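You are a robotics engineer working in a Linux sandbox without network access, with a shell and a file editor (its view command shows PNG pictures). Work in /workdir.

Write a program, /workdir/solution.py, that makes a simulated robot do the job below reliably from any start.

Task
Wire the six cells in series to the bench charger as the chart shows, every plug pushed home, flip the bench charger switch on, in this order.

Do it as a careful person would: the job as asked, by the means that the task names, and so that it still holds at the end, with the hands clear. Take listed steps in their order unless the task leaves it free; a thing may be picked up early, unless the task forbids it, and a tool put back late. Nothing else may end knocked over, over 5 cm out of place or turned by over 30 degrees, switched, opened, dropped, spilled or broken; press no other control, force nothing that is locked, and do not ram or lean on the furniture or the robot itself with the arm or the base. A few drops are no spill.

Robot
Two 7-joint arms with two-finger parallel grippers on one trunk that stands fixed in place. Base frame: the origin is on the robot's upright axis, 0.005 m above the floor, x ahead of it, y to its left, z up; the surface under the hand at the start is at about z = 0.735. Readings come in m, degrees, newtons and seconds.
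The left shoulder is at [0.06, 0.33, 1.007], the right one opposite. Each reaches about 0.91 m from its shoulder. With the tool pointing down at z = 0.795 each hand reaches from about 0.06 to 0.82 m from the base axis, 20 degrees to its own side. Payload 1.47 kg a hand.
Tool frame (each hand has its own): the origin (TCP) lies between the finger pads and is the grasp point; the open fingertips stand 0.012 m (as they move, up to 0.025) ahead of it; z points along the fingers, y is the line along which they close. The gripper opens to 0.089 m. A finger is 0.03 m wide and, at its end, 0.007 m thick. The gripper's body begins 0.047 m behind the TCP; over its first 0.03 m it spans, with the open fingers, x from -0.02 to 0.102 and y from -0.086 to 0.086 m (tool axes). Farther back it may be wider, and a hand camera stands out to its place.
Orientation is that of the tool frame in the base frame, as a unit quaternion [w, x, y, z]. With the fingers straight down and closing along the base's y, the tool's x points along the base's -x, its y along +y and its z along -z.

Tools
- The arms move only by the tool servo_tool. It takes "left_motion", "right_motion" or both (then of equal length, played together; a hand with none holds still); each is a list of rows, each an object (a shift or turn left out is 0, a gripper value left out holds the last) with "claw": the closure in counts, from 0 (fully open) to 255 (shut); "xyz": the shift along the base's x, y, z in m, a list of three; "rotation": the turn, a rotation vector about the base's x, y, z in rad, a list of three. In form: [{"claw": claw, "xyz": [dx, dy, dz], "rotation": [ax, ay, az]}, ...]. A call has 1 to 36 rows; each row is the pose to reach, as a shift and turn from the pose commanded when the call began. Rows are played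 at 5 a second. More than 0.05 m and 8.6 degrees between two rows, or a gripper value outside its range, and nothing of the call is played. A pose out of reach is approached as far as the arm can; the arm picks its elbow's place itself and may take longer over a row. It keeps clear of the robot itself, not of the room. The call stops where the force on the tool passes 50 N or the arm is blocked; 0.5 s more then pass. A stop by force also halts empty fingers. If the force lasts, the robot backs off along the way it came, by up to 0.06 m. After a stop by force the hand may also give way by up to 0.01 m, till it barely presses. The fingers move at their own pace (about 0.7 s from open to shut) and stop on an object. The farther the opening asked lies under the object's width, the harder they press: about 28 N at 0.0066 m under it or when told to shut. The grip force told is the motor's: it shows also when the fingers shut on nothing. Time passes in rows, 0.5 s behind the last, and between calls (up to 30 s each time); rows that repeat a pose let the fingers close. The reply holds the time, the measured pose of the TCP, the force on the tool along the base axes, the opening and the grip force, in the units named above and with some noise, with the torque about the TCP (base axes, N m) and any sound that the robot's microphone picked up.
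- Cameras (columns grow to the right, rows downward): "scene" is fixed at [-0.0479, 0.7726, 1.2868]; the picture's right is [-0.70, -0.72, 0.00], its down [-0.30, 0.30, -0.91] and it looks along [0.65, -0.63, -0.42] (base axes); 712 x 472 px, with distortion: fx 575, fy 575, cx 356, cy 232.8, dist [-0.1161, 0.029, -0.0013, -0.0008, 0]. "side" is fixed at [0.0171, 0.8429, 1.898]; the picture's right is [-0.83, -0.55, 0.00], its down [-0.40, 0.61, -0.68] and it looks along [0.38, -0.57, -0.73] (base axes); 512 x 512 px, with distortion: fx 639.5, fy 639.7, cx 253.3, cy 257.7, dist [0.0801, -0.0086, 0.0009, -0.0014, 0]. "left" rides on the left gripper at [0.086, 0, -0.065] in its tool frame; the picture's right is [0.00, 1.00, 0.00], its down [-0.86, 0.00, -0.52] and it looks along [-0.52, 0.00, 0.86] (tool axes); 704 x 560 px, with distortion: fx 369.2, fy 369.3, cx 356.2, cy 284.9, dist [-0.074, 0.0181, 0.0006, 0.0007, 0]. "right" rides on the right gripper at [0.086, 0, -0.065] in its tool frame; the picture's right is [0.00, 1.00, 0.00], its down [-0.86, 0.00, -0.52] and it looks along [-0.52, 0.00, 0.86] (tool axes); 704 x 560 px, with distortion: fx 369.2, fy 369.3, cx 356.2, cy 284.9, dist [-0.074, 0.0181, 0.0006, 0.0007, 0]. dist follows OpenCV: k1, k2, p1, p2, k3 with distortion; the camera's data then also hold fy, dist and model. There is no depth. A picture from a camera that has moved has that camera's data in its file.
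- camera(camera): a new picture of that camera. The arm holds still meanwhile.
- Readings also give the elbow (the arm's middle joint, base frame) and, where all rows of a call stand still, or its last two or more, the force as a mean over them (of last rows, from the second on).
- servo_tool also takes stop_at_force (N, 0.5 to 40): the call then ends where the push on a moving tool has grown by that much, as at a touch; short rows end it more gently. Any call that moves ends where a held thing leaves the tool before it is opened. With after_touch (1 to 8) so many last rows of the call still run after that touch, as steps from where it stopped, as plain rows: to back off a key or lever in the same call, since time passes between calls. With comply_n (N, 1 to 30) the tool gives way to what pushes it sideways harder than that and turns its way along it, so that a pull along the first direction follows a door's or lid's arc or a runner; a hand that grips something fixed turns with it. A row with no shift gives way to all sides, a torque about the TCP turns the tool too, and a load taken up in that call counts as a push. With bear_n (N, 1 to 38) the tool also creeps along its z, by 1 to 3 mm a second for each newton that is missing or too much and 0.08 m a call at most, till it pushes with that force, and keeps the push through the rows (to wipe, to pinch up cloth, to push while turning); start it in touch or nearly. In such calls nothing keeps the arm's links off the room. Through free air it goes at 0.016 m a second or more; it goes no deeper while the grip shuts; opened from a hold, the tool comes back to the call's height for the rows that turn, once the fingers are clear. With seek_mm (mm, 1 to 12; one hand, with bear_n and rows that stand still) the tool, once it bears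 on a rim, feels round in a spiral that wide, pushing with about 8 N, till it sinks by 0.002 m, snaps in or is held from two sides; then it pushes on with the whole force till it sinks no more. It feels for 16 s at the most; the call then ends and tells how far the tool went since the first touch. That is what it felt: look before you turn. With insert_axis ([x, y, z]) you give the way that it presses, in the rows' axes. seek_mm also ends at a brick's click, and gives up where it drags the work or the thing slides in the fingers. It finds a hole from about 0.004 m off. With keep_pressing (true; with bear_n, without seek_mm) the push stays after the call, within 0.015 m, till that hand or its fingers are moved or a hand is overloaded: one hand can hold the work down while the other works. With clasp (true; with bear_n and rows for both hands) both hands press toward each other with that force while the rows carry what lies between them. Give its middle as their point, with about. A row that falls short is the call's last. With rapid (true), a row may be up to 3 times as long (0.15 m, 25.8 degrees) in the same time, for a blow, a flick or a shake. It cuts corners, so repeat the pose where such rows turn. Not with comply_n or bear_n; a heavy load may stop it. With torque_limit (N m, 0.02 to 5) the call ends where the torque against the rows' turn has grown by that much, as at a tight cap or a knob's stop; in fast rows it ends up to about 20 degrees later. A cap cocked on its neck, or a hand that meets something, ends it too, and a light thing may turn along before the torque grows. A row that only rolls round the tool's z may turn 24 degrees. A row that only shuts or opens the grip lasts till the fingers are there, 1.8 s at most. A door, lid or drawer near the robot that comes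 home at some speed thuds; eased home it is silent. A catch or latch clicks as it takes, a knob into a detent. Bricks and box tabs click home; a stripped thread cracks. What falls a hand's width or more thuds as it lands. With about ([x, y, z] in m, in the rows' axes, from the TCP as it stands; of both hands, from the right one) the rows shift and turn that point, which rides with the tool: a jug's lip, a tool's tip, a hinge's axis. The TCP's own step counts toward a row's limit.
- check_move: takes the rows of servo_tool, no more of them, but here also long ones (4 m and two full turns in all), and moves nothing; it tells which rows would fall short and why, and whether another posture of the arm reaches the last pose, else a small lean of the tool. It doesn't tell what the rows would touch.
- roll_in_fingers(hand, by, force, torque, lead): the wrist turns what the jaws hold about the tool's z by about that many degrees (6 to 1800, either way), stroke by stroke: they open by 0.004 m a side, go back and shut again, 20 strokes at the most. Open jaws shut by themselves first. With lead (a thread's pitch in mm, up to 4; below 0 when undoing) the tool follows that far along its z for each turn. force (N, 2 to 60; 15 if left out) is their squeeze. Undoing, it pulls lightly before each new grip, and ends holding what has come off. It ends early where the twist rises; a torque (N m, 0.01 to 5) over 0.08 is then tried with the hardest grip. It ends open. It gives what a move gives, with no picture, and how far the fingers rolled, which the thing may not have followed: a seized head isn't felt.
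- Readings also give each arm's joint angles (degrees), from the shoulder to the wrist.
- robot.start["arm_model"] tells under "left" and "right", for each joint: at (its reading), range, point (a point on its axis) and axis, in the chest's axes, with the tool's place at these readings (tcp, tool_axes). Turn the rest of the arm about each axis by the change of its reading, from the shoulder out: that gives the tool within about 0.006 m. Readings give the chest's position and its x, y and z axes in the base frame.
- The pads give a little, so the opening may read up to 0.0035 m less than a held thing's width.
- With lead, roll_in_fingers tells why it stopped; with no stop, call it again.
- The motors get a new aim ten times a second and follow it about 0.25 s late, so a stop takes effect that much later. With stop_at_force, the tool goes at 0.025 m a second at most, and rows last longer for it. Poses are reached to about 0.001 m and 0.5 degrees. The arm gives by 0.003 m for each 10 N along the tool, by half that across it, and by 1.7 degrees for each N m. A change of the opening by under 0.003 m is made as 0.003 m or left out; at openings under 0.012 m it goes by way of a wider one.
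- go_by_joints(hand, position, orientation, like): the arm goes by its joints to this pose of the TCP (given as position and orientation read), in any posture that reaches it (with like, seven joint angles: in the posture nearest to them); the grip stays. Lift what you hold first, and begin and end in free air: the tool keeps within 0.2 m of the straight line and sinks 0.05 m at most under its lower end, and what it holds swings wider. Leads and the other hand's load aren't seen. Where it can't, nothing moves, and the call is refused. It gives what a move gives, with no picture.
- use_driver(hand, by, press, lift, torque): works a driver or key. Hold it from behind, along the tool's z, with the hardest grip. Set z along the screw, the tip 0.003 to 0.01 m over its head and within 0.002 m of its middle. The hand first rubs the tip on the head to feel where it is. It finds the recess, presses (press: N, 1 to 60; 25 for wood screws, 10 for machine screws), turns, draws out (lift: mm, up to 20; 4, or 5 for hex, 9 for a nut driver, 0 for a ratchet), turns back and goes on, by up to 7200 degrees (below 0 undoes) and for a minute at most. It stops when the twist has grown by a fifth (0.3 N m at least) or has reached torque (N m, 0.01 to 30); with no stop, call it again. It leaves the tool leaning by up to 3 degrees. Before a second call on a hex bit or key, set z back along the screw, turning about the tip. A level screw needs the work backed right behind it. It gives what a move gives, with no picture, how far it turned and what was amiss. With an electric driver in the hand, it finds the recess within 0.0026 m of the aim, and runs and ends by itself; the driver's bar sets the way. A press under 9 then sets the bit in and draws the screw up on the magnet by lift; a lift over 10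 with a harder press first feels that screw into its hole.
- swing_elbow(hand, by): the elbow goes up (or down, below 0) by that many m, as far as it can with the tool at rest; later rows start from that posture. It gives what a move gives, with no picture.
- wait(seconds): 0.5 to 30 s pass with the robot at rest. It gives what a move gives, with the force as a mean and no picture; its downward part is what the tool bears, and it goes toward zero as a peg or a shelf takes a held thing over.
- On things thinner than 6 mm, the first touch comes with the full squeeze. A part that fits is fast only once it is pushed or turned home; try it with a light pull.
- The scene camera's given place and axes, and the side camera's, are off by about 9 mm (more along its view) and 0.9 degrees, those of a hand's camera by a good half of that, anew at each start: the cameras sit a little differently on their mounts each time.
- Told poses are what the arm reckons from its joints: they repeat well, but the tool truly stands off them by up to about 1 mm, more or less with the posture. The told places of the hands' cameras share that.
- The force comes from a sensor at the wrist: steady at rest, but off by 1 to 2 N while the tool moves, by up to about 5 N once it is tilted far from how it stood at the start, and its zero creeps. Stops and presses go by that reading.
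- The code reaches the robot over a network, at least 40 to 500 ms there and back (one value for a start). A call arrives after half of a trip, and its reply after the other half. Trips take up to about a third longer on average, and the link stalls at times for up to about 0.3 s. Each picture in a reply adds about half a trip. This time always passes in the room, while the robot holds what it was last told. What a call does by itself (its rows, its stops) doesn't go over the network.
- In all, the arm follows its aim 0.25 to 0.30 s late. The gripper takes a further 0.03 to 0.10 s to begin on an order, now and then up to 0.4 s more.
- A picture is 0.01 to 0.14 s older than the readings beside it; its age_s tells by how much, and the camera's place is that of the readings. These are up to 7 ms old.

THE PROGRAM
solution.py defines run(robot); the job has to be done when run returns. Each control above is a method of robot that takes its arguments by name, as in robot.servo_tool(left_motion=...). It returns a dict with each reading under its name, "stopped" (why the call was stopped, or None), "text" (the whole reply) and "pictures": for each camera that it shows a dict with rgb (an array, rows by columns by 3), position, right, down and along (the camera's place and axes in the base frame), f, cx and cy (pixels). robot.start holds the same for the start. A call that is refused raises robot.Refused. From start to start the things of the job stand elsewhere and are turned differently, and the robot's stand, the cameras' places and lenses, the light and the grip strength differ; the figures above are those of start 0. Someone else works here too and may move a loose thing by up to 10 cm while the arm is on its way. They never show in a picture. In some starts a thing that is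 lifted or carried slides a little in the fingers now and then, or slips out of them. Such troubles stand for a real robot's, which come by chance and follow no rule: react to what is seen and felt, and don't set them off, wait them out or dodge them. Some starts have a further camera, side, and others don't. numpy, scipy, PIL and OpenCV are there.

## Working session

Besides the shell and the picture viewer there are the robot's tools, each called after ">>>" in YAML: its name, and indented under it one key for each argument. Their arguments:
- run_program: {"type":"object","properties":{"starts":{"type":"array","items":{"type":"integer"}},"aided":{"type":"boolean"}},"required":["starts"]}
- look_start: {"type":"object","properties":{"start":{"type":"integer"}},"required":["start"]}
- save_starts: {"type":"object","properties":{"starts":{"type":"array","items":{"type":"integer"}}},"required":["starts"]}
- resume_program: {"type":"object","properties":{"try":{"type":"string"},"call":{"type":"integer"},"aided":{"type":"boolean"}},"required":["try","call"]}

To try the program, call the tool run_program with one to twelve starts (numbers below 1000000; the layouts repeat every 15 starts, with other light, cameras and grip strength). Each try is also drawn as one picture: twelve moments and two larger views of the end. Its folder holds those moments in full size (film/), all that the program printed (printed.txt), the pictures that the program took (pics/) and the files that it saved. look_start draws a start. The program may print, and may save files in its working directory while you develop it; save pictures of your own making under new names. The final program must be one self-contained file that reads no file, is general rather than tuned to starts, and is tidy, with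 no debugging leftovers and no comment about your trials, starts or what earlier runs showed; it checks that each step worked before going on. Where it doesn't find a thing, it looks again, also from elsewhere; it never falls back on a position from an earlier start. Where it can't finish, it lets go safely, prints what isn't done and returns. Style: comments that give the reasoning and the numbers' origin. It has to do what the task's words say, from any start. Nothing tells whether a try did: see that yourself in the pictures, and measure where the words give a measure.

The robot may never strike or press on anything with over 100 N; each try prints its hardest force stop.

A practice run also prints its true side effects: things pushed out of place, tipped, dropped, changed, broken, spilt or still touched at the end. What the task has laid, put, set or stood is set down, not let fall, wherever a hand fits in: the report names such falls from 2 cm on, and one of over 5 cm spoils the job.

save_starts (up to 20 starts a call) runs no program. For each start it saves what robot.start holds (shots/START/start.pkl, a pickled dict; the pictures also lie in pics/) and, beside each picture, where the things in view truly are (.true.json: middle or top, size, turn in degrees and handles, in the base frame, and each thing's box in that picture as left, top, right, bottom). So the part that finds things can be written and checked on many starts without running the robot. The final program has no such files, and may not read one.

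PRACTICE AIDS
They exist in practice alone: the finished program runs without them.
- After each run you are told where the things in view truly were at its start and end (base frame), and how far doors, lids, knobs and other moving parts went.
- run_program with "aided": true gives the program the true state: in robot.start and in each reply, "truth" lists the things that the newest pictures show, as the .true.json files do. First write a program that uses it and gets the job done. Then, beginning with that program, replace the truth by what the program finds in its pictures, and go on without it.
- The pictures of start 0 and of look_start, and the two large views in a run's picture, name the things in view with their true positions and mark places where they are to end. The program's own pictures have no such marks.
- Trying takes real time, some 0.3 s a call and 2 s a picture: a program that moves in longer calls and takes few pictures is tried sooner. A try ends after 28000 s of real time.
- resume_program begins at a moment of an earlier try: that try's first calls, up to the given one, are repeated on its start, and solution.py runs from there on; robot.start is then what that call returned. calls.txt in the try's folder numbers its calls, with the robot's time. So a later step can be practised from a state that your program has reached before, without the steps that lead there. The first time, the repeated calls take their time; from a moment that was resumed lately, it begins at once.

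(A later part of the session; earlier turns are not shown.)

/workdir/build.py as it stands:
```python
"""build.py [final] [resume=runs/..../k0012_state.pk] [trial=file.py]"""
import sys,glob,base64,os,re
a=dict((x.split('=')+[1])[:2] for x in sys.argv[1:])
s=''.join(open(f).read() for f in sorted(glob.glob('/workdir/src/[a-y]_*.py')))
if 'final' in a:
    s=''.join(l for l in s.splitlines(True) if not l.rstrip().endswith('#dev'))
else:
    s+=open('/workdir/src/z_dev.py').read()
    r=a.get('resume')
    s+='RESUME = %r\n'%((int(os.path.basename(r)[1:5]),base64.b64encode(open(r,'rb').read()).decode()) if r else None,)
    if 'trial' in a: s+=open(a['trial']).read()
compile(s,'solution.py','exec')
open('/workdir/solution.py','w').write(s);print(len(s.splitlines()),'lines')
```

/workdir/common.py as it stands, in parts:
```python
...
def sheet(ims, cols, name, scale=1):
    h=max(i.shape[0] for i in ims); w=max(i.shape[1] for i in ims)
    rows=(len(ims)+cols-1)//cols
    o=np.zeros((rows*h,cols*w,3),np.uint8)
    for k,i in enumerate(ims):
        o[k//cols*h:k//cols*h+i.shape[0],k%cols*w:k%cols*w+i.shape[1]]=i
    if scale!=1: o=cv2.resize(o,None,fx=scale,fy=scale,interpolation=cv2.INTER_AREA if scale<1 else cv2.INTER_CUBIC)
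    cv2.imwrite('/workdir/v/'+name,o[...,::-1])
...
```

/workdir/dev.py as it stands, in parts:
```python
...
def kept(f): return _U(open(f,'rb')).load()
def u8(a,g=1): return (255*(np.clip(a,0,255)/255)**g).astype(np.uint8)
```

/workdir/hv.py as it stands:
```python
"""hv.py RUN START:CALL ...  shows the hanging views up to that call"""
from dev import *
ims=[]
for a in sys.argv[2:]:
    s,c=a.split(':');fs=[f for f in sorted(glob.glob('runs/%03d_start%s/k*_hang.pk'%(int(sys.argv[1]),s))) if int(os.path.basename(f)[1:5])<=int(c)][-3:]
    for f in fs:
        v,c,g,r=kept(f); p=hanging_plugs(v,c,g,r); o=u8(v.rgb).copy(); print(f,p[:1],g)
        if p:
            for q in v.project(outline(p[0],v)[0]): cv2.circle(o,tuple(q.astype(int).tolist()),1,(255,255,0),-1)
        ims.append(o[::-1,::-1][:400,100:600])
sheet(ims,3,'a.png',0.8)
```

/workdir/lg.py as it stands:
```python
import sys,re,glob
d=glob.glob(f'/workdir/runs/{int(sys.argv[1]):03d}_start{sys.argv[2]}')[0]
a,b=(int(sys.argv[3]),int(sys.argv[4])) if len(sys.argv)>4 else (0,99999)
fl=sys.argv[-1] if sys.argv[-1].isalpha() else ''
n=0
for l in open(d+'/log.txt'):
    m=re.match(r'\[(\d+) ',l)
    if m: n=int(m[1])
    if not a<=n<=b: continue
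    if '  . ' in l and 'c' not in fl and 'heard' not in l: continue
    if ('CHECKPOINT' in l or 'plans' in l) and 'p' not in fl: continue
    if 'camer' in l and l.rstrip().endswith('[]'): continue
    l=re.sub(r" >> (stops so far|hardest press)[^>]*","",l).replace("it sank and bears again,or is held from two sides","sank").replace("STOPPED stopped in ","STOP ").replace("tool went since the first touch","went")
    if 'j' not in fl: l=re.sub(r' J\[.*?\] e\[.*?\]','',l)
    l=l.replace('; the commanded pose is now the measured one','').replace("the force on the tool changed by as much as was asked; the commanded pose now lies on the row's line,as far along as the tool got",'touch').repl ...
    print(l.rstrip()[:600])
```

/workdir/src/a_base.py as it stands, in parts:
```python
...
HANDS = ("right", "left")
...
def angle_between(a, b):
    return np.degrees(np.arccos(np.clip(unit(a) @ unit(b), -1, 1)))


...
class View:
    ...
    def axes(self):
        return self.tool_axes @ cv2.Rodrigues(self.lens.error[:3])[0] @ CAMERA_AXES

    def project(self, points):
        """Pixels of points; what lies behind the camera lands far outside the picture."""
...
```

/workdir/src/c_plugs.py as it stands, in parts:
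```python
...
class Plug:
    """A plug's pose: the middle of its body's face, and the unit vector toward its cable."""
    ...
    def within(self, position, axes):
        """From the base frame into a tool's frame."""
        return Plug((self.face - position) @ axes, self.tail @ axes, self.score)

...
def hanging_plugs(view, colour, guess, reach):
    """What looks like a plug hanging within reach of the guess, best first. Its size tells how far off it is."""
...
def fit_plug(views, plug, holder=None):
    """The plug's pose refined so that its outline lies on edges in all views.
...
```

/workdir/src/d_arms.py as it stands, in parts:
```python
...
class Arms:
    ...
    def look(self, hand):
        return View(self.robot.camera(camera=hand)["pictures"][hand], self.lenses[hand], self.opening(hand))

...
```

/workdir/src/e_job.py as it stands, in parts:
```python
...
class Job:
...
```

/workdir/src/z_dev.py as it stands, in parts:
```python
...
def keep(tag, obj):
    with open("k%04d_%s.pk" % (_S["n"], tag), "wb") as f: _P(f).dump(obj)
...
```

```bash
cd /workdir && python hv.py 14 110:53 111:53 113:78; python lg.py 14 110 43 56 c; python lg.py 14 111 50 58 c; python lg.py 14 113 74 84 c
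```

```text
runs/014_start110/k0049_hang.pk [Plug([0.4689 0.0475 0.8569], [0. 0. 1.], 0.95)] [0.44   0.07   0.8606]
runs/014_start110/k0051_hang.pk [Plug([0.4626 0.0522 0.8574], [ 0.104 -0.006  0.995], 0.93)] [0.4689 0.0475 0.8719]
runs/014_start110/k0053_hang.pk [Plug([0.4766 0.0385 0.855 ], [-0.095 -0.044  0.995], 0.92)] [0.4641 0.0521 0.8723]
runs/014_start111/k0049_hang.pk [Plug([0.4681 0.0474 0.8512], [0.102 0.023 0.995], 0.95)] [0.44  0.07  0.869]
runs/014_start111/k0051_hang.pk [Plug([0.4568 0.0529 0.8529], [ 0.207 -0.014  0.978], 0.91)] [0.4697 0.0477 0.8661]
runs/014_start111/k0053_hang.pk [Plug([0.4673 0.0606 0.8539], [0. 0. 1.], 0.96)] [0.46   0.0527 0.8675]
runs/014_start113/k0074_hang.pk [Plug([0.4563 0.0446 0.9226], [-0.007 -0.208  0.978], 0.92)] [0.44   0.05   0.9456]
runs/014_start113/k0076_hang.pk [Plug([0.4667 0.0355 0.9222], [-0.032 -0.1    0.995], 0.93)] [0.4562 0.0414 0.9373]
runs/014_start113/k0078_hang.pk [Plug([0.4562 0.0497 0.9231], [ 0.035 -0.205  0.978], 0.88)] [0.4662 0.034  0.9371]
[43 83]   . servo  18s | R [0.4005,-0.1409,1.1914] F[0.0,0.5,-0.2] op 0.0119/28
[44 86]   . servo  10s | R [0.4157,0.0045,1.2169] F[0.1,0.4,-0.3] op 0.0119/28
[45 89]   . go_by  8s | L [0.414,0.1774,0.8943] F[0.4,-0.3,0.5] op 0.0887/0
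[46 90]   . servo  2s | L [0.414,0.1774,0.8945] F[0.3,-0.5,0.3] op 0.0887/0
[47 90] hanging Plug([0.4689 0.0475 0.8569], [0. 0. 1.], 0.95) guess [0.44   0.07   0.8606]
[48 92]   . wait {'seconds': 0.5} 3s | R [0.4157,0.0043,1.2169] F[0.1,0.3,-0.5] op 0.0119/28 | L [0.414,0.1774,0.8945] F[0.3,-0.4,0.3] op 0.0887/0
[49 92] hanging Plug([0.4689 0.0475 0.8569], [0. 0. 1.], 0.95) guess [0.44   0.07   0.8606]
[50 96]   . servo  6s | L [0.4718,0.1075,0.891] F[0.1,-0.3,0.2] op 0.0699/0
[51 96] hanging Plug([0.4626 0.0522 0.8574], [ 0.104 -0.006  0.995], 0.93) guess [0.4689 0.0475 0.8719]
[52 99]   . servo  6s | L [0.4373,0.1075,0.8905] F[0.3,-0.5,0.3] op 0.0699/0
[53 99] hanging Plug([0.4766 0.0385 0.855 ], [-0.095 -0.044  0.995], 0.92) guess [0.4641 0.0521 0.8723]
[53 99] fit Plug([0.4616 0.0681 0.8593], [ 0.092 -0.361  0.928], 0.85) from Plug([0.4637 0.0646 0.8585], [ 0.069 -0.368  0.927], 0.00)
[54 103]   . servo  5s | L [0.4654,0.1048,0.8934] F[0.3,-0.2,0.1] op 0.0400/0
[55 105]   . servo  7s | L [0.4632,0.0695,0.893] F[0.3,-0.3,0.1] op 0.0400/0
[56 107]   . servo  7s | L [0.4632,0.0698,0.893] F[0.3,-0.3,0.3] op 0.0000/23
[56 107] TROUBLE the fingers missed the hanging red plug
[50 78]   . servo  5s | L [0.4727,0.1083,0.8852] F[0.0,0.0,-0.2] op 0.0700/0
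[51 78] hanging Plug([0.4568 0.0529 0.8529], [ 0.207 -0.014  0.978], 0.91) guess [0.4697 0.0477 0.8661]
[52 80]   . servo  4s | L [0.4337,0.1074,0.8866] F[0.0,0.2,-0.3] op 0.0700/0
[53 80] hanging Plug([0.4673 0.0606 0.8539], [0. 0. 1.], 0.96) guess [0.46   0.0527 0.8675]
[53 80] fit Plug([0.4603 0.0731 0.8556], [ 0.132 -0.174  0.976], 0.94) from Plug([0.4597 0.0753 0.8555], [ 0.165 -0.318  0.934], 0.00)
[54 82]   . servo  4s | L [0.4528,0.1127,0.8898] F[-0.1,0.0,-0.1] op 0.0401/0
[55 85]   . servo  5s | L [0.4606,0.0779,0.8907] F[0.0,0.1,-0.2] op 0.0401/0
[56 86]   . servo  6s | L [0.4606,0.0781,0.8899] F[0.1,0.0,-0.4] op 0.0119/27
[57 90]   . servo  13s | R [0.4201,-0.0816,0.9887] F[-0.4,0.4,0.2] op 0.0119/28 | L [0.4205,0.078,1.1095] F[0.0,-0.1,-0.4] op 0.0119/28
[58 91]   . servo  5s | R [0.4202,-0.0815,0.9888] F[-0.6,0.1,0.1] op 0.0496/0
[74 118] hanging Plug([0.4563 0.0446 0.9226], [-0.007 -0.208  0.978], 0.92) guess [0.44   0.05   0.9456]
[75 121]   . servo  5s | R [0.3992,0.06,0.9567] F[0.1,-0.1,0.3] op 0.0697/0
[76 121] hanging Plug([0.4667 0.0355 0.9222], [-0.032 -0.1    0.995], 0.93) guess [0.4562 0.0414 0.9373]
[77 123]   . servo  4s | R [0.4057,0.0238,0.9555] F[0.1,0.1,0.1] op 0.0697/0
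[78 123] hanging Plug([0.4562 0.0497 0.9231], [ 0.035 -0.205  0.978], 0.88) guess [0.4662 0.034  0.9371]
[78 123] fit Plug([0.4376 0.0448 0.9263], [ 0.263 -0.183  0.947], 0.98) from Plug([0.439  0.0451 0.9248], [ 0.172 -0.17   0.97 ], 0.00)
[79 126]   . servo  4s | R [0.4,0.0338,0.9606] F[0.3,-0.3,0.2] op 0.0396/0
[80 128]   . servo  4s | R [0.4344,0.0391,0.9603] F[0.0,0.1,0.3] op 0.0396/0
[81 129]   . servo  5s | R [0.4344,0.039,0.9602] F[0.2,0.2,0.4] op 0.0124/28
[82 132]   . servo  11s | R [0.4198,0.0418,0.9702] F[0.2,-0.1,-0.1] op 0.0121/28 | L [0.4903,0.1421,0.9704] F[-1.0,0.7,0.0] op 0.0115/28
[84 132] held right Plug([0.0034 0.001  0.0377], [-0.641 -0.086 -0.763], 0.62) slant 40.3 tip [0.0149 0.0025 0.0514]
[84 132] held left Plug([0.0131 0.0001 0.0328], [-0.63  -0.005 -0.776], 1.00) slant 39.1 tip [0.0245 0.0002 0.0468]
[84 132] TROUBLE a red plug sits badly in the fingers
```

View /workdir/v/a.png

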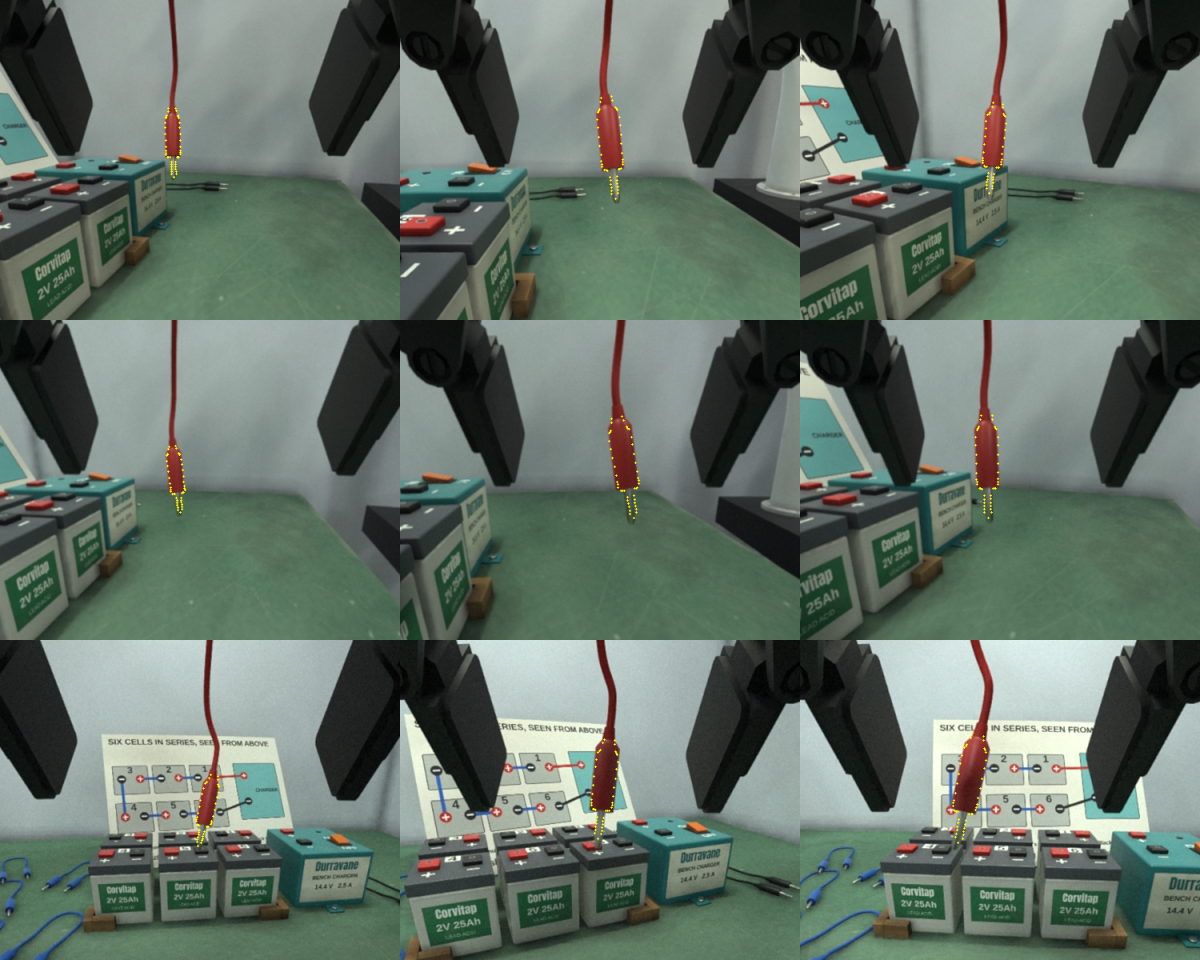

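```bash
cd /workdir && cat > t3.py <<'EOF'
from dev import *
import re
def log(*a): pass
for a in sys.argv[2:]:
    s,c=a.split(':');d='runs/%03d_start%s'%(int(sys.argv[1]),s)
    fs=[f for f in sorted(glob.glob(d+'/k*_hang.pk')) if int(os.path.basename(f)[1:5])<=int(c)][-4:]
    views,plugs,P=kept(d+'/k%04d_fit.pk'%int(c))
    print(a,'fit',P)
    for f in fs:
        v,col,g,r=kept(f);p=hanging_plugs(v,col,g,r)[0];q=fit_plug([v],p);q=fit_plug([v],q)
        print('  ',os.path.basename(f)[:5],q,'px off',(v.project(P.middle)-v.project(q.middle)).round(1),'dist %.4f vs %.4f'%(np.linalg.norm(q.middle-v.position),np.linalg.norm(P.middle-v.position)))
EOF
python t3.py 14 110:53 110:73 111:53 113:78 113:52 109:53 109:115 109:69; python t3.py 12 2:328 2:390; grep -h "rig \|rings" runs/014_start11[013]/log.txt | cut -c1-420
```

```text
110:53 fit Plug([0.4616 0.0681 0.8593], [ 0.092 -0.361  0.928], 0.85)
   k0047 Plug([0.4665 0.0561 0.8573], [-0.064  0.102  0.993], 0.98) px off [-1.2  1.1] dist 0.2414 vs 0.2357
   k0049 Plug([0.4666 0.0555 0.8572], [-0.062  0.101  0.993], 0.96) px off [-1.2  1.1] dist 0.2420 vs 0.2357
   k0051 Plug([0.4636 0.0664 0.859 ], [ 0.094 -0.341  0.935], 0.96) px off [-5.1  0.1] dist 0.1587 vs 0.1575
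   k0053 Plug([0.4689 0.0536 0.8572], [-0.142  0.103  0.985], 0.83) px off [0.  1.3] dist 0.1718 vs 0.1633
110:73 fit Plug([0.4604 0.0583 0.8578], [ 0.094 -0.312  0.945], 0.79)
   k0067 Plug([0.4636 0.0486 0.8566], [-0.032  0.072  0.997], 0.98) px off [-0.2  0.2] dist 0.2482 vs 0.2441
   k0069 Plug([0.4635 0.049  0.8566], [-0.037  0.086  0.996], 0.98) px off [-0.2  0.3] dist 0.2477 vs 0.2441
   k0071 Plug([0.4615 0.0597 0.8581], [ 0.093 -0.336  0.937], 0.94) px off [-2.2 -0.2] dist 0.1639 vs 0.1650
   k0073 Plug([0.4605 0.0585 0.8557], [-0.092  0.037  0.995], 0.68) px off [0.2 4.7] dist 0.1455 vs 0.1514
111:53 fit Plug([0.4603 0.0731 0.8556], [ 0.132 -0.174  0.976], 0.94)
   k0047 Plug([0.4604 0.0723 0.8554], [ 0.132 -0.155  0.979], 0.94) px off [0.2 0.1] dist 0.2295 vs 0.2290
   k0049 Plug([0.4603 0.0725 0.8554], [ 0.133 -0.151  0.98 ], 0.98) px off [0.3 0.1] dist 0.2292 vs 0.2290
   k0051 Plug([0.4608 0.0748 0.856 ], [ 0.123 -0.227  0.966], 0.91) px off [-0.4 -0.5] dist 0.1491 vs 0.1500
   k0053 Plug([0.46   0.0732 0.8556], [ 0.132 -0.166  0.977], 0.94) px off [ 0.4 -0. ] dist 0.1569 vs 0.1572
113:78 fit Plug([0.4376 0.0448 0.9263], [ 0.263 -0.183  0.947], 0.98)
   k0072 Plug([0.4532 0.0436 0.9251], [-0.247 -0.135  0.959], 0.98) px off [-0.1 -0.5] dist 0.2232 vs 0.2153
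   k0074 Plug([0.4526 0.0437 0.925 ], [-0.206 -0.141  0.968], 0.98) px off [-0.1 -0.5] dist 0.2233 vs 0.2153
   k0076 Plug([0.4495 0.0409 0.9247], [-0.048 -0.076  0.996], 0.94) px off [-0.4  0.4] dist 0.1537 vs 0.1460
   k0078 Plug([0.4374 0.0447 0.9261], [ 0.26  -0.184  0.948], 0.96) px off [0.3 0.6] dist 0.1384 vs 0.1387
113:52 fit Plug([0.446  0.0927 0.8592], [-0.013  0.008  1.   ], 1.00)
   k0046 Plug([0.4464 0.0925 0.8592], [-0.007 -0.011  1.   ], 1.00) px off [-0.7 -0.2] dist 0.1987 vs 0.1981
   k0048 Plug([0.4465 0.0923 0.8592], [-0.006 -0.014  1.   ], 1.00) px off [-0.7 -0.2] dist 0.1990 vs 0.1981
   k0050 Plug([0.4459 0.0922 0.8591], [-0.014 -0.002  1.   ], 1.00) px off [0.2 0.1] dist 0.1745 vs 0.1738
   k0052 Plug([0.4462 0.0925 0.8591], [-0.005 -0.004  1.   ], 1.00) px off [-0.2  0.1] dist 0.1602 vs 0.1596
109:53 fit Plug([0.4312 0.0605 0.8615], [0.034 0.02  0.999], 1.00)
   k0047 Plug([0.4321 0.0559 0.8609], [ 0.041 -0.005  0.999], 1.00) px off [-0.1  0. ] dist 0.2328 vs 0.2276
   k0049 Plug([0.4321 0.0561 0.861 ], [ 0.042 -0.007  0.999], 0.98) px off [-0.2 -0.1] dist 0.2326 vs 0.2276
   k0051 Plug([0.4312 0.06   0.8615], [ 0.027 -0.016  1.   ], 1.00) px off [-0. -0.] dist 0.1532 vs 0.1521
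   k0053 Plug([0.4312 0.0604 0.8615], [ 0.049 -0.006  0.999], 1.00) px off [0. 0.] dist 0.1599 vs 0.1594
109:115 fit Plug([0.4606 0.044  0.9749], [ 0.062 -0.205  0.977], 0.57)
   k0109 Plug([0.4655 0.0423 0.9741], [-0.024 -0.158  0.987], 1.00) px off [1.2 0.4] dist 0.2435 vs 0.2397
   k0111 Plug([0.4654 0.0423 0.974 ], [-0.022 -0.159  0.987], 1.00) px off [1.2 0.4] dist 0.2434 vs 0.2397
   k0113 Plug([0.4633 0.0428 0.9747], [-0.039 -0.165  0.986], 1.00) px off [ 0.3 -0.1] dist 0.1388 vs 0.1375
   k0115 Plug([0.464  0.0451 0.9746], [ 0.035 -0.232  0.972], 0.66) px off [-0.2  0.1] dist 0.1642 vs 0.1611
109:69 fit Plug([0.4358 0.0414 0.9103], [ 0.129 -0.061  0.99 ], 0.98)
   k0063 Plug([0.4358 0.0419 0.9108], [ 0.158 -0.068  0.985], 0.98) px off [-0.6 -0.8] dist 0.2199 vs 0.2195
   k0065 Plug([0.4341 0.0421 0.9112], [ 0.137 -0.071  0.988], 0.96) px off [-0.7 -0.8] dist 0.2178 vs 0.2195
   k0067 Plug([0.4447 0.0383 0.9099], [-0.054  0.004  0.999], 0.94) px off [-0.1 -0.4] dist 0.1488 vs 0.1423
   k0069 Plug([0.4312 0.0402 0.9108], [ 0.215 -0.037  0.976], 1.00) px off [0.2 0. ] dist 0.1481 vs 0.1515
2:328 fit Plug([0.4629 0.0401 0.9761], [0.005 0.073 0.997], 0.98)
   k0322 Plug([0.4597 0.0408 0.9769], [0.177 0.059 0.982], 0.98) px off [-0.8 -1.1] dist 0.2375 vs 0.2381
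   k0324 Plug([0.4634 0.0405 0.9763], [0.001 0.071 0.997], 0.98) px off [-0.8 -0.4] dist 0.2386 vs 0.2381
   k0326 Plug([0.4627 0.0403 0.9761], [0.027 0.062 0.998], 0.96) px off [-0.4 -0. ] dist 0.1388 vs 0.1387
   k0328 Plug([0.4629 0.0399 0.9761], [0.027 0.08  0.996], 0.98) px off [ 0.3 -0.1] dist 0.1637 vs 0.1633
2:390 fit Plug([0.5968 0.0456 0.8427], [0.227 0.018 0.974], 0.53)
   k0384 Plug([0.5163 0.0505 0.8762], [-0.11  -0.165  0.98 ], 0.77) px off [ 0.4 -3.6] dist 0.3062 vs 0.3981
   k0386 Plug([0.5156 0.0506 0.8765], [-0.109 -0.165  0.98 ], 0.72) px off [ 0.4 -3.6] dist 0.3055 vs 0.3981
   k0388 Plug([0.5481 0.0558 0.8594], [-0.241  0.258  0.936], 0.57) px off [-2.  -9.4] dist 0.1823 vs 0.2416
   k0390 Plug([0.5891 0.045  0.8462], [-0.26  -0.015  0.965], 0.70) px off [ 0.5 -2.7] dist 0.1841 vs 0.1995
[32 54] rings [14, 12, 14, 10, 12, 14, 14, 12, 14, 8] rms [0.12, 0.09, 0.14, 0.12, 0.15, 0.09, 0.08, 0.14, 0.07, 0.07]
[32 54] rig [0.6222 0.1208 0.8266] -0.7863323361970292 0.7306353560749859 [(array([ 0.0091,  0.0021,  0.0011,  0.0019,  0.0056, -0.0021]), array([1.0233, 1.1028, 1.1047])), (array([ 0.0006, -0.0011,  0.0016,  0.0027,  0.0006, -0.0015]), array([1.0353, 1.0631, 1.    ]))]
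[32 42] rings [14, 12, 14, 9, 11, 12, 12, 11, 14, 9] rms [0.09, 0.07, 0.14, 0.07, 0.28, 0.09, 0.07, 0.09, 0.1, 0.09]
[32 42] rig [0.6493 0.1232 0.835 ] 5.6497199636613145 0.7389835936346312 [(array([-0.012 ,  0.0015, -0.0076,  0.0024,  0.0015,  0.0043]), array([0.967 , 0.9752, 0.8879])), (array([-0.0002,  0.0014, -0.005 ,  0.0016,  0.0024, -0.0021]), array([0.967 , 1.    , 0.9048]))]
[32 40] rings [11, 13, 14, 12, 12, 8, 12, 12, 13, 12] rms [0.07, 0.14, 0.05, 0.14, 0.11, 0.06, 0.09, 0.2, 0.08, 0.09]
[32 40] rig [0.6753 0.0618 0.8466] 5.041534068709463 0.7506398900876685 [(array([ 0.0047,  0.0051, -0.0009, -0.0075, -0.0007,  0.0047]), array([0.9888, 1.0442, 1.0106])), (array([ 0.006 , -0.002 ,  0.0095, -0.0005,  0.0001,  0.0044]), array([1.0602, 1.1132, 1.0795]))]
```

```bash
cd /workdir && cat > tr_look.py <<'EOF'
def trial(robot):
    job = Job(robot); a = job.arms
    keep("trouble", [a.look(hand) for hand in HANDS] + [robot.camera(camera="scene")["pictures"]["scene"]["rgb"]])
EOF
ls runs/014_start110/*state* | head -4; python build.py resume=runs/014_start110/k0043_state.pk trial=tr_look.py
```

```text
runs/014_start110/k0000_state.pk
runs/014_start110/k0032_state.pk
runs/014_start110/k0043_state.pk
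runs/014_start110/k0063_state.pk
1359 lines
```

>>> resume_program:
  try: "014_start110"
  call: 55

```text
start 110: the program ran to its end; ended at 109 s after 4 calls; force stops 0; side effects: st red a is still touched; st red is still touched; picture: runs/015_start110/film.png
truly, at the start (base frame, m): blue lead middle [0.663, 0.312, 0.734]; blue plug middle [0.583, 0.341, 0.737], turned -95.0 degrees; blue plug middle [0.579, 0.299, 0.737], turned -95.0 degrees; blue lead middle [0.496, 0.373, 0.734]; blue plug middle [0.411, 0.368, 0.737], turned -72.0 degrees; blue plug middle [0.424, 0.328, 0.737], turned -72.0 degrees; blue lead middle [0.505, 0.498, 0.734]; blue plug middle [0.422, 0.484, 0.737], turned -66.0 degrees; blue plug middle [0.439, 0.446, 0.737], turned -66.0 degrees; blue lead middle [0.826, 0.325, 0.734]; blue plug middle [0.742, 0.311, 0.737], turned -66.0 degrees; blue plug middle [0.759, 0.273, 0.737], turned -66.0 degrees; blue lead middle [0.779, 0.387, 0.734]; blue plug middle [0.712, 0.439, 0.737], turned -113.0 degrees; blue plug middle [0.696, 0.4, 0.737], turned -113.0 degrees; red lead middle [0.534, -0.167, 0.734]
truly, at the end (base frame, m): blue lead middle [0.663, 0.312, 0.734]; blue plug middle [0.583, 0.341, 0.737], turned -95.0 degrees; blue plug middle [0.579, 0.299, 0.737], turned -95.0 degrees; blue lead middle [0.496, 0.373, 0.734]; blue plug middle [0.411, 0.368, 0.737], turned -72.0 degrees; blue plug middle [0.424, 0.328, 0.737], turned -72.0 degrees; blue lead middle [0.505, 0.498, 0.734]; blue plug middle [0.422, 0.484, 0.737], turned -66.0 degrees; blue plug middle [0.439, 0.446, 0.737], turned -66.0 degrees; blue lead middle [0.826, 0.325, 0.734]; blue plug middle [0.742, 0.311, 0.737], turned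 -66.0 degrees; blue plug middle [0.759, 0.273, 0.737], turned -66.0 degrees; blue lead middle [0.779, 0.387, 0.734]; blue plug middle [0.712, 0.439, 0.737], turned -113.0 degrees; blue plug middle [0.696, 0.4, 0.737], turned -113.0 degrees; red lead middle [0.455, 0.056, 1.052]
calls 47 sim 106.6 real 134
```

```bash
cd /workdir && cat > tv.py <<'EOF'
"""tv.py RUN START [CALL]: the pictures kept at a trouble"""
from dev import *
fs=sorted(glob.glob('runs/%03d_start%s/k*_trouble.pk'%(int(sys.argv[1]),sys.argv[2])))
if len(sys.argv)>3: fs=[min(fs,key=lambda f:abs(int(os.path.basename(f)[1:5])-int(c))) for c in sys.argv[3:]]
ims=[]
for f in fs:
    r,l,s=kept(f);print(f)
    up=lambda v:u8(v.rgb)[::-1,::-1] if v.axes[2,1]>0 else u8(v.rgb)
    ims+=[up(r),up(l),cv2.resize(s[:,60:653],(704,560))]
sheet(ims,3,'a.png',0.7)
EOF
python tv.py 15 110; ls runs/015_start110/film | tail -5
```

```text
runs/015_start110/k0047_trouble.pk
07_75s.png
08_83s.png
09_96s.png
10_103s.png
11_109s.png
```

View /workdir/v/a.png

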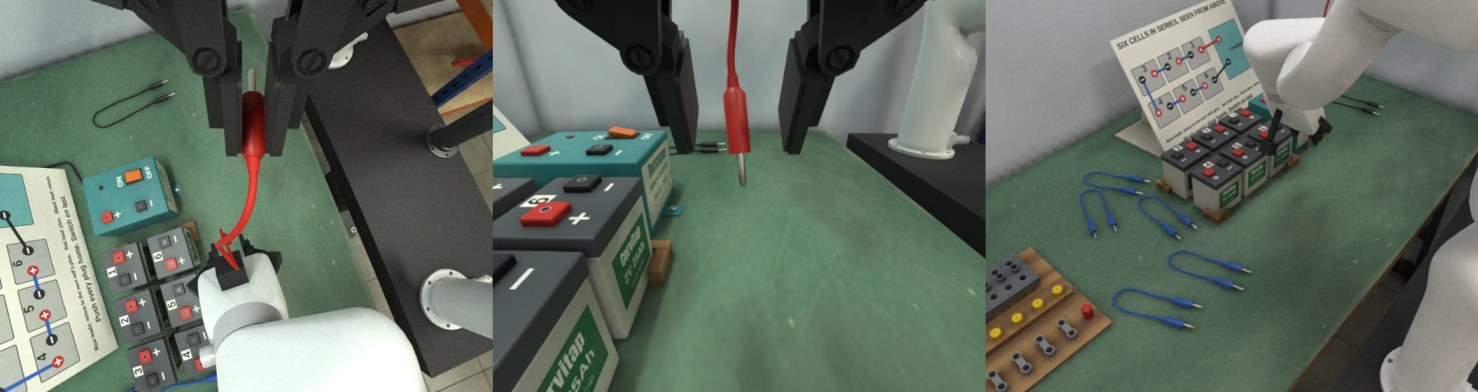

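```bash
cd /workdir && cat > t4.py <<'EOF'
from dev import *
r,l,s=kept('runs/015_start110/k0047_trouble.pk')
views,plugs,P=kept('runs/014_start110/k0053_fit.pk')
p=hanging_plugs(l,'red',P.middle,0.04)[0];print(p)
q=Plug(p.middle-P.tail*0.015,P.tail)
for i in range(3): q=fit_plug([l],q)
print(q,q.within(l.tcp,l.tool_axes),P, angle_between(l.tool_axes[:,2],-Z))
o=u8(r.rgb,0.7).copy();c=r.project(l.tcp).astype(int)
k=5;o=cv2.resize(o[max(c[1]-110,0):c[1]+70,c[0]-90:c[0]+90],None,fx=k,fy=k,interpolation=cv2.INTER_CUBIC)[::-1,::-1]
sheet([o],1,'a.png',1)
EOF
python t4.py
```

```text
Plug([0.4615 0.0349 0.8544], [ 0.104 -0.003  0.995], 0.97)
Plug([0.4619 0.0514 0.8592], [ 0.099 -0.353  0.931], 0.98) Plug([ 0.0017 -0.001   0.0383], [-0.787  0.105 -0.608], 0.98) Plug([0.4616 0.0681 0.8593], [ 0.092 -0.361  0.928], 0.85) 31.70102121166673
```

View /workdir/v/a.png

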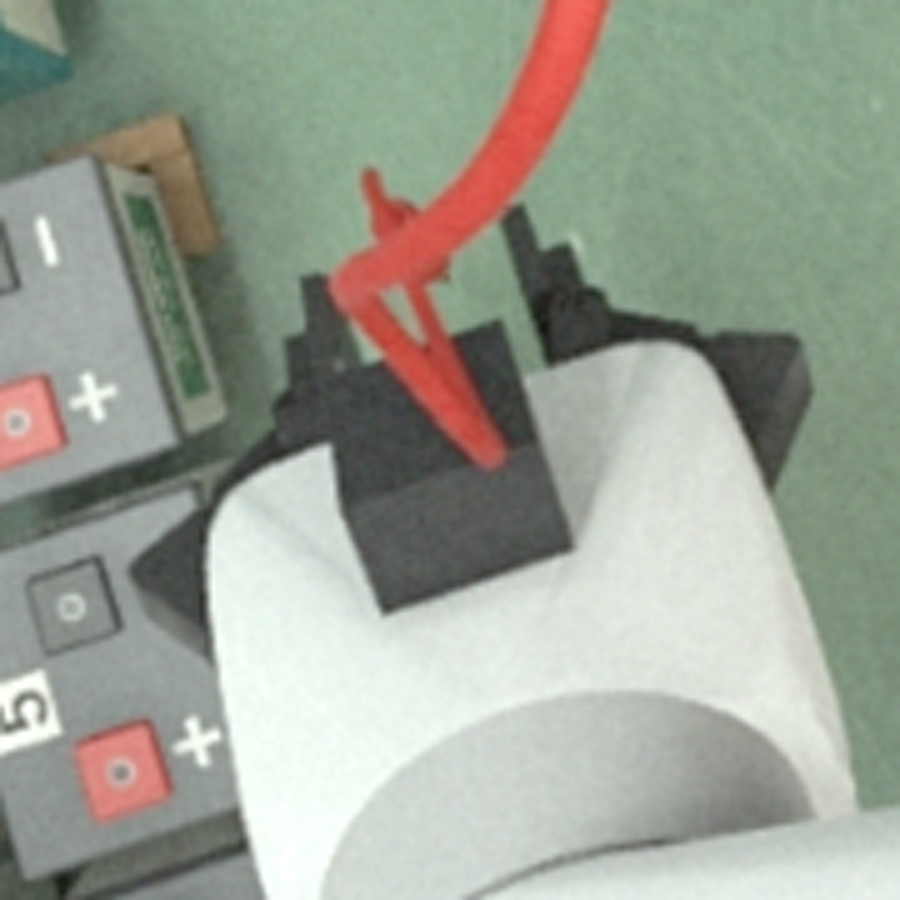

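```bash
cd /workdir && python lg.py 14 111 76 130 c | grep -v "hanging P" | cut -c1-190; python lg.py 14 110 32 45 c | cut -c1-220; grep "fit P" runs/014_start110/log.txt runs/014_start113/log.txt runs/014_start108/log.txt| cut -c1-120
```

```text
[79 120]   . wait {'seconds': 0.5} 2s | R [0.4207,0.103,0.9584] F[0.7,1.5,0.0] op 0.0119/28 | L [0.49,0.2029,0.9592] F[0.4,0.1,-0.2] op 0.0119/28
[80 123]   . servo  7s | R [0.4203,0.103,1.1096] F[0.8,1.9,0.0] op 0.0119/28 | L [0.4895,0.2536,0.9889] F[0.2,0.1,-0.3] op 0.0119/28
[81 124]   . servo  5s | L [0.4901,0.2526,0.989] F[0.2,0.2,-0.4] op 0.0496/0
[82 126]   . servo  5s | L [0.4704,0.3836,1.0293] F[0.2,0.2,-0.2] op 0.0496/0
[83 129]   . servo  9s | R [0.4021,0.08,1.1883] F[-0.5,-0.4,-0.3] op 0.0119/28
[84 131]   . go_by  6s | L [0.4138,0.1777,0.9026] F[0.2,0.2,-0.2] op 0.0496/0
[85 133]   . servo  5s | L [0.4137,0.1778,0.9024] F[0.4,0.2,-0.2] op 0.0887/0
[87 134]   . wait {'seconds': 0.5} 4s | R [0.4021,0.08,1.1884] F[-0.1,-0.5,-0.3] op 0.0119/28 | L [0.4137,0.1778,0.9024] F[0.2,0.3,-0.1] op 0.0887/0
[89 138]   . wait {'seconds': 2.3} 7s | R [0.4021,0.08,1.1884] F[-0.2,-0.3,-0.3] op 0.0119/28 | L [0.4137,0.1778,0.9024] F[0.2,0.2,-0.2] op 0.0887/0
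[91 140]   . servo  4s | L [0.4617,0.1051,0.8922] F[0.2,0.3,-0.1] op 0.0697/0
[93 143]   . servo  4s | L [0.4182,0.1065,0.8933] F[0.1,0.1,-0.3] op 0.0697/0
[94 143] fit Plug([0.4501 0.0921 0.866 ], [-0.117 -0.6    0.791], 0.89) from Plug([0.4491 0.0884 0.8648], [-0.105 -0.589  0.802], 0.00)
[94 143] TROUBLE the hanging red plug could not be measured
[98 145]   . wait {'seconds': 0.5} 2s | R [0.4021,0.08,1.1884] F[-0.8,-0.1,-0.3] op 0.0119/28 | L [0.4183,0.1065,0.8933] F[0.1,0.3,-0.4] op 0.0697/0
[99 146]   . servo  2s | L [0.4183,0.1065,0.8933] F[0.2,0.2,-0.3] op 0.0394/0
[100 148]   . servo  3s | L [0.4051,0.1349,0.9325] F[0.1,0.1,-0.4] op 0.0394/0
[101 150]   . servo  5s | L [0.5003,0.2008,1.0388] F[-0.1,0.1,-0.2] op 0.0394/0
[102 152]   . servo  6s | R [0.4006,0.0662,1.188] F[-0.4,-0.1,-0.8] op 0.0119/28
[103 154]   . go_by  5s | L [0.4138,0.1775,0.9031] F[0.2,0.3,0.0] op 0.0394/0
[104 156]   . servo  3s | L [0.414,0.1773,0.9032] F[0.0,0.4,0.0] op 0.0887/0
[106 158]   . wait {'seconds': 0.5} 2s | R [0.4006,0.0662,1.188] F[-0.4,-0.4,-0.5] op 0.0119/28 | L [0.414,0.1773,0.9032] F[0.1,0.4,-0.1] op 0.0887/0
[108 160]   . servo  5s | L [0.4617,0.1063,0.8916] F[0.0,0.5,-0.2] op 0.0700/0
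[110 163]   . servo  5s | L [0.4188,0.1061,0.8927] F[0.2,0.3,-0.4] op 0.0700/0
[111 163] fit Plug([0.4503 0.0916 0.8659], [-0.118 -0.601  0.79 ], 0.89) from Plug([0.4496 0.0875 0.8643], [-0.103 -0.594  0.798], 0.00)
[111 163] TROUBLE the hanging red plug could not be measured
[115 165]   . wait {'seconds': 0.5} 2s | R [0.4006,0.0662,1.188] F[-0.4,-0.5,-0.4] op 0.0119/28 | L [0.419,0.1061,0.8927] F[0.2,0.4,-0.3] op 0.0700/0
[116 166]   . servo  2s | L [0.419,0.1061,0.8927] F[0.1,0.4,-0.3] op 0.0401/0
[117 168]   . servo  3s | L [0.4058,0.1354,0.9313] F[0.1,0.3,-0.3] op 0.0401/0
[118 171]   . servo  3s | L [0.5,0.1998,1.0392] F[0.1,0.2,-0.2] op 0.0401/0
[119 173]   . servo  4s | R [0.4032,0.0563,1.1879] F[-0.2,-0.4,-0.2] op 0.0119/28
[120 175]   . go_by  4s | L [0.4137,0.1773,0.9028] F[0.0,0.3,-0.2] op 0.0401/0
[121 176]   . servo  1s | L [0.4138,0.1775,0.9029] F[0.2,0.3,-0.1] op 0.0887/0
[123 178]   . wait {'seconds': 0.5} 2s | R [0.4032,0.0563,1.188] F[-0.2,-0.3,0.0] op 0.0119/28 | L [0.4138,0.1775,0.9029] F[0.1,0.3,-0.1] op 0.0887/0
[125 181]   . servo  5s | L [0.4618,0.1056,0.8916] F[0.1,0.5,-0.2] op 0.0700/0
[127 183]   . servo  4s | L [0.4176,0.1069,0.8935] F[0.3,0.2,-0.2] op 0.0700/0
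[128 183] fit Plug([0.4498 0.09   0.8659], [-0.119 -0.601  0.79 ], 0.89) from Plug([0.4492 0.0882 0.8647], [-0.107 -0.585  0.804], 0.00)
[128 183] TROUBLE the hanging red plug could not be measured
[32 54] rings [14, 12, 14, 10, 12, 14, 14, 12, 14, 8] rms [0.12, 0.09, 0.14, 0.12, 0.15, 0.09, 0.08, 0.14, 0.07, 0.07]
[32 54] rig [0.6222 0.1208 0.8266] -0.7863323361970292 0.7306353560749859 [(array([ 0.0091,  0.0021,  0.0011,  0.0019,  0.0056, -0.0021]), array([1.0233, 1.1028, 1.1047])), (array([ 0.0006, -0.0011,  0.0016,  0.0027,  0.
[33 61]   . go_by  7s | R [0.5499,-0.2192,1.0497] F[0.1,0.6,0.4] op 0.0887/0
[34 63]   . servo  2s | R [0.5498,-0.2192,1.0497] F[0.2,0.8,0.4] op 0.0887/0
[36 68]   . servo  5s | R [0.4157,-0.1413,0.8222] F[0.2,0.5,0.0] op 0.0261/0
[37 68] close [Plug([ 0.4159 -0.1383  0.7366], [0.94  0.342 0.   ], 0.97)]
[38 71]   . servo  3s | R [0.4282,-0.1338,0.765] F[0.1,0.5,0.0] op 0.0261/0
[39 73]   . servo  2s | R [0.4289,-0.1331,0.766] F[0.0,0.3,0.1] op 0.0261/0
[40 75]   . servo {'stop_at_force': 4} 3s | R [0.4294,-0.1331,0.7595] F[0.2,0.4,-0.1] op 0.0261/0 STOP row 6 (right hand): touch
[40 75] touch [0.0002 0.0004 0.0008]
[41 76]   . servo  2s | R [0.4294,-0.1331,0.7615] F[0.0,0.5,0.0] op 0.0261/0
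[42 78]   . servo  3s | R [0.4293,-0.1332,0.7615] F[-0.1,0.6,0.1] op 0.0119/28
[43 83]   . servo  18s | R [0.4005,-0.1409,1.1914] F[0.0,0.5,-0.2] op 0.0119/28
[44 86]   . servo  10s | R [0.4157,0.0045,1.2169] F[0.1,0.4,-0.3] op 0.0119/28
[45 89]   . go_by  8s | L [0.414,0.1774,0.8943] F[0.4,-0.3,0.5] op 0.0887/0
runs/014_start110/log.txt:[53 99] fit Plug([0.4616 0.0681 0.8593], [ 0.092 -0.361  0.928], 0.85) from Plug([0.4637 0.064
runs/014_start110/log.txt:[73 133] fit Plug([0.4604 0.0583 0.8578], [ 0.094 -0.312  0.945], 0.79) from Plug([0.4615 0.05
runs/014_start110/log.txt:[89 166] fit Plug([0.4744 0.0542 0.9079], [0.012 0.095 0.995], 0.94) from Plug([0.4742 0.0535 
runs/014_start110/log.txt:[118 221] fit Plug([0.4442 0.0959 0.8743], [ 0.315 -0.585  0.748], 0.83) from Plug([0.4422 0.0
runs/014_start110/log.txt:[135 248] fit Plug([0.4432 0.0906 0.8732], [ 0.323 -0.564  0.76 ], 0.98) from Plug([0.442  0.0
runs/014_start110/log.txt:[152 274] fit Plug([0.4431 0.0915 0.8735], [ 0.318 -0.576  0.753], 0.91) from Plug([0.4421 0.0
runs/014_start110/log.txt:[169 301] fit Plug([0.4433 0.0912 0.8734], [ 0.318 -0.575  0.754], 0.85) from Plug([0.4422 0.0
runs/014_start113/log.txt:[52 77] fit Plug([0.446  0.0927 0.8592], [-0.013  0.008  1.   ], 1.00) from Plug([0.4461 0.092
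runs/014_start113/log.txt:[78 123] fit Plug([0.4376 0.0448 0.9263], [ 0.263 -0.183  0.947], 0.98) from Plug([0.439  0.04
runs/014_start113/log.txt:[101 156] fit Plug([0.4347 0.0498 0.9227], [0.311 0.101 0.945], 0.94) from Plug([0.4333 0.0498
runs/014_start113/log.txt:[159 280] fit Plug([0.4636 0.0386 0.9844], [-0.067 -0.141  0.988], 0.94) from Plug([0.4629 0.0
runs/014_start113/log.txt:[175 308] fit Plug([0.4223 0.0954 0.9343], [ 0.129 -0.119  0.984], 1.00) from Plug([0.4224 0.0
runs/014_start113/log.txt:[234 487] fit Plug([0.431  0.0277 0.9848], [ 0.135 -0.057  0.989], 0.96) from Plug([0.4282 0.0
runs/014_start113/log.txt:[250 514] fit Plug([0.4252 0.0982 0.913 ], [0.299 0.018 0.954], 1.00) from Plug([0.4249 0.0969
runs/014_start113/log.txt:[286 588] fit Plug([0.4361 0.0625 0.9242], [ 0.272 -0.25   0.929], 0.96) from Plug([0.4386 0.0
runs/014_start113/log.txt:[309 619] fit Plug([0.4224 0.094  0.9286], [0.632 0.233 0.739], 0.40) from Plug([0.4237 0.0952
runs/014_start113/log.txt:[326 639] fit Plug([0.4189 0.0912 0.9285], [0.573 0.335 0.748], 0.49) from Plug([0.4185 0.0927
runs/014_start113/log.txt:[343 659] fit Plug([0.4325 0.0957 0.9275], [ 0.631 -0.034  0.775], 0.49) from Plug([0.4321 0.0
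runs/014_start113/log.txt:[360 679] fit Plug([0.4234 0.097  0.9292], [0.702 0.022 0.712], 1.00) from Plug([0.4249 0.0963
runs/014_start108/log.txt:[52 86] fit Plug([0.4464 0.0821 0.8529], [ 0.141 -0.014  0.99 ], 0.98) from Plug([0.4472 0.080
runs/014_start108/log.txt:[76 130] fit Plug([0.4348 0.0537 0.9167], [ 0.024 -0.333  0.943], 0.98) from Plug([0.4364 0.05
runs/014_start108/log.txt:[136 281] fit Plug([0.434  0.03   0.9735], [ 0.123 -0.064  0.99 ], 1.00) from Plug([0.4334 0.0
runs/014_start108/log.txt:[152 310] fit Plug([0.4276 0.0976 0.9054], [0.297 0.009 0.955], 0.98) from Plug([0.4265 0.0978
runs/014_start108/log.txt:[193 403] fit Plug([0.4266 0.0406 0.9396], [ 0.26  -0.306  0.916], 0.96) from Plug([0.426  0.0
runs/014_start108/log.txt:[220 445] fit Plug([0.4237 0.0963 0.9241], [0.613 0.233 0.755], 0.47) from Plug([0.4243 0.0959
runs/014_start108/log.txt:[237 466] fit Plug([0.4151 0.0939 0.9244], [0.66  0.135 0.739], 0.55) from Plug([0.4164 0.0902
runs/014_start108/log.txt:[254 488] fit Plug([0.425  0.0993 0.922 ], [0.644 0.028 0.765], 0.28) from Plug([0.4261 0.0961
runs/014_start108/log.txt:[271 510] fit Plug([0.4238 0.0967 0.9242], [0.624 0.162 0.764], 0.47) from Plug([0.4243 0.0956
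```

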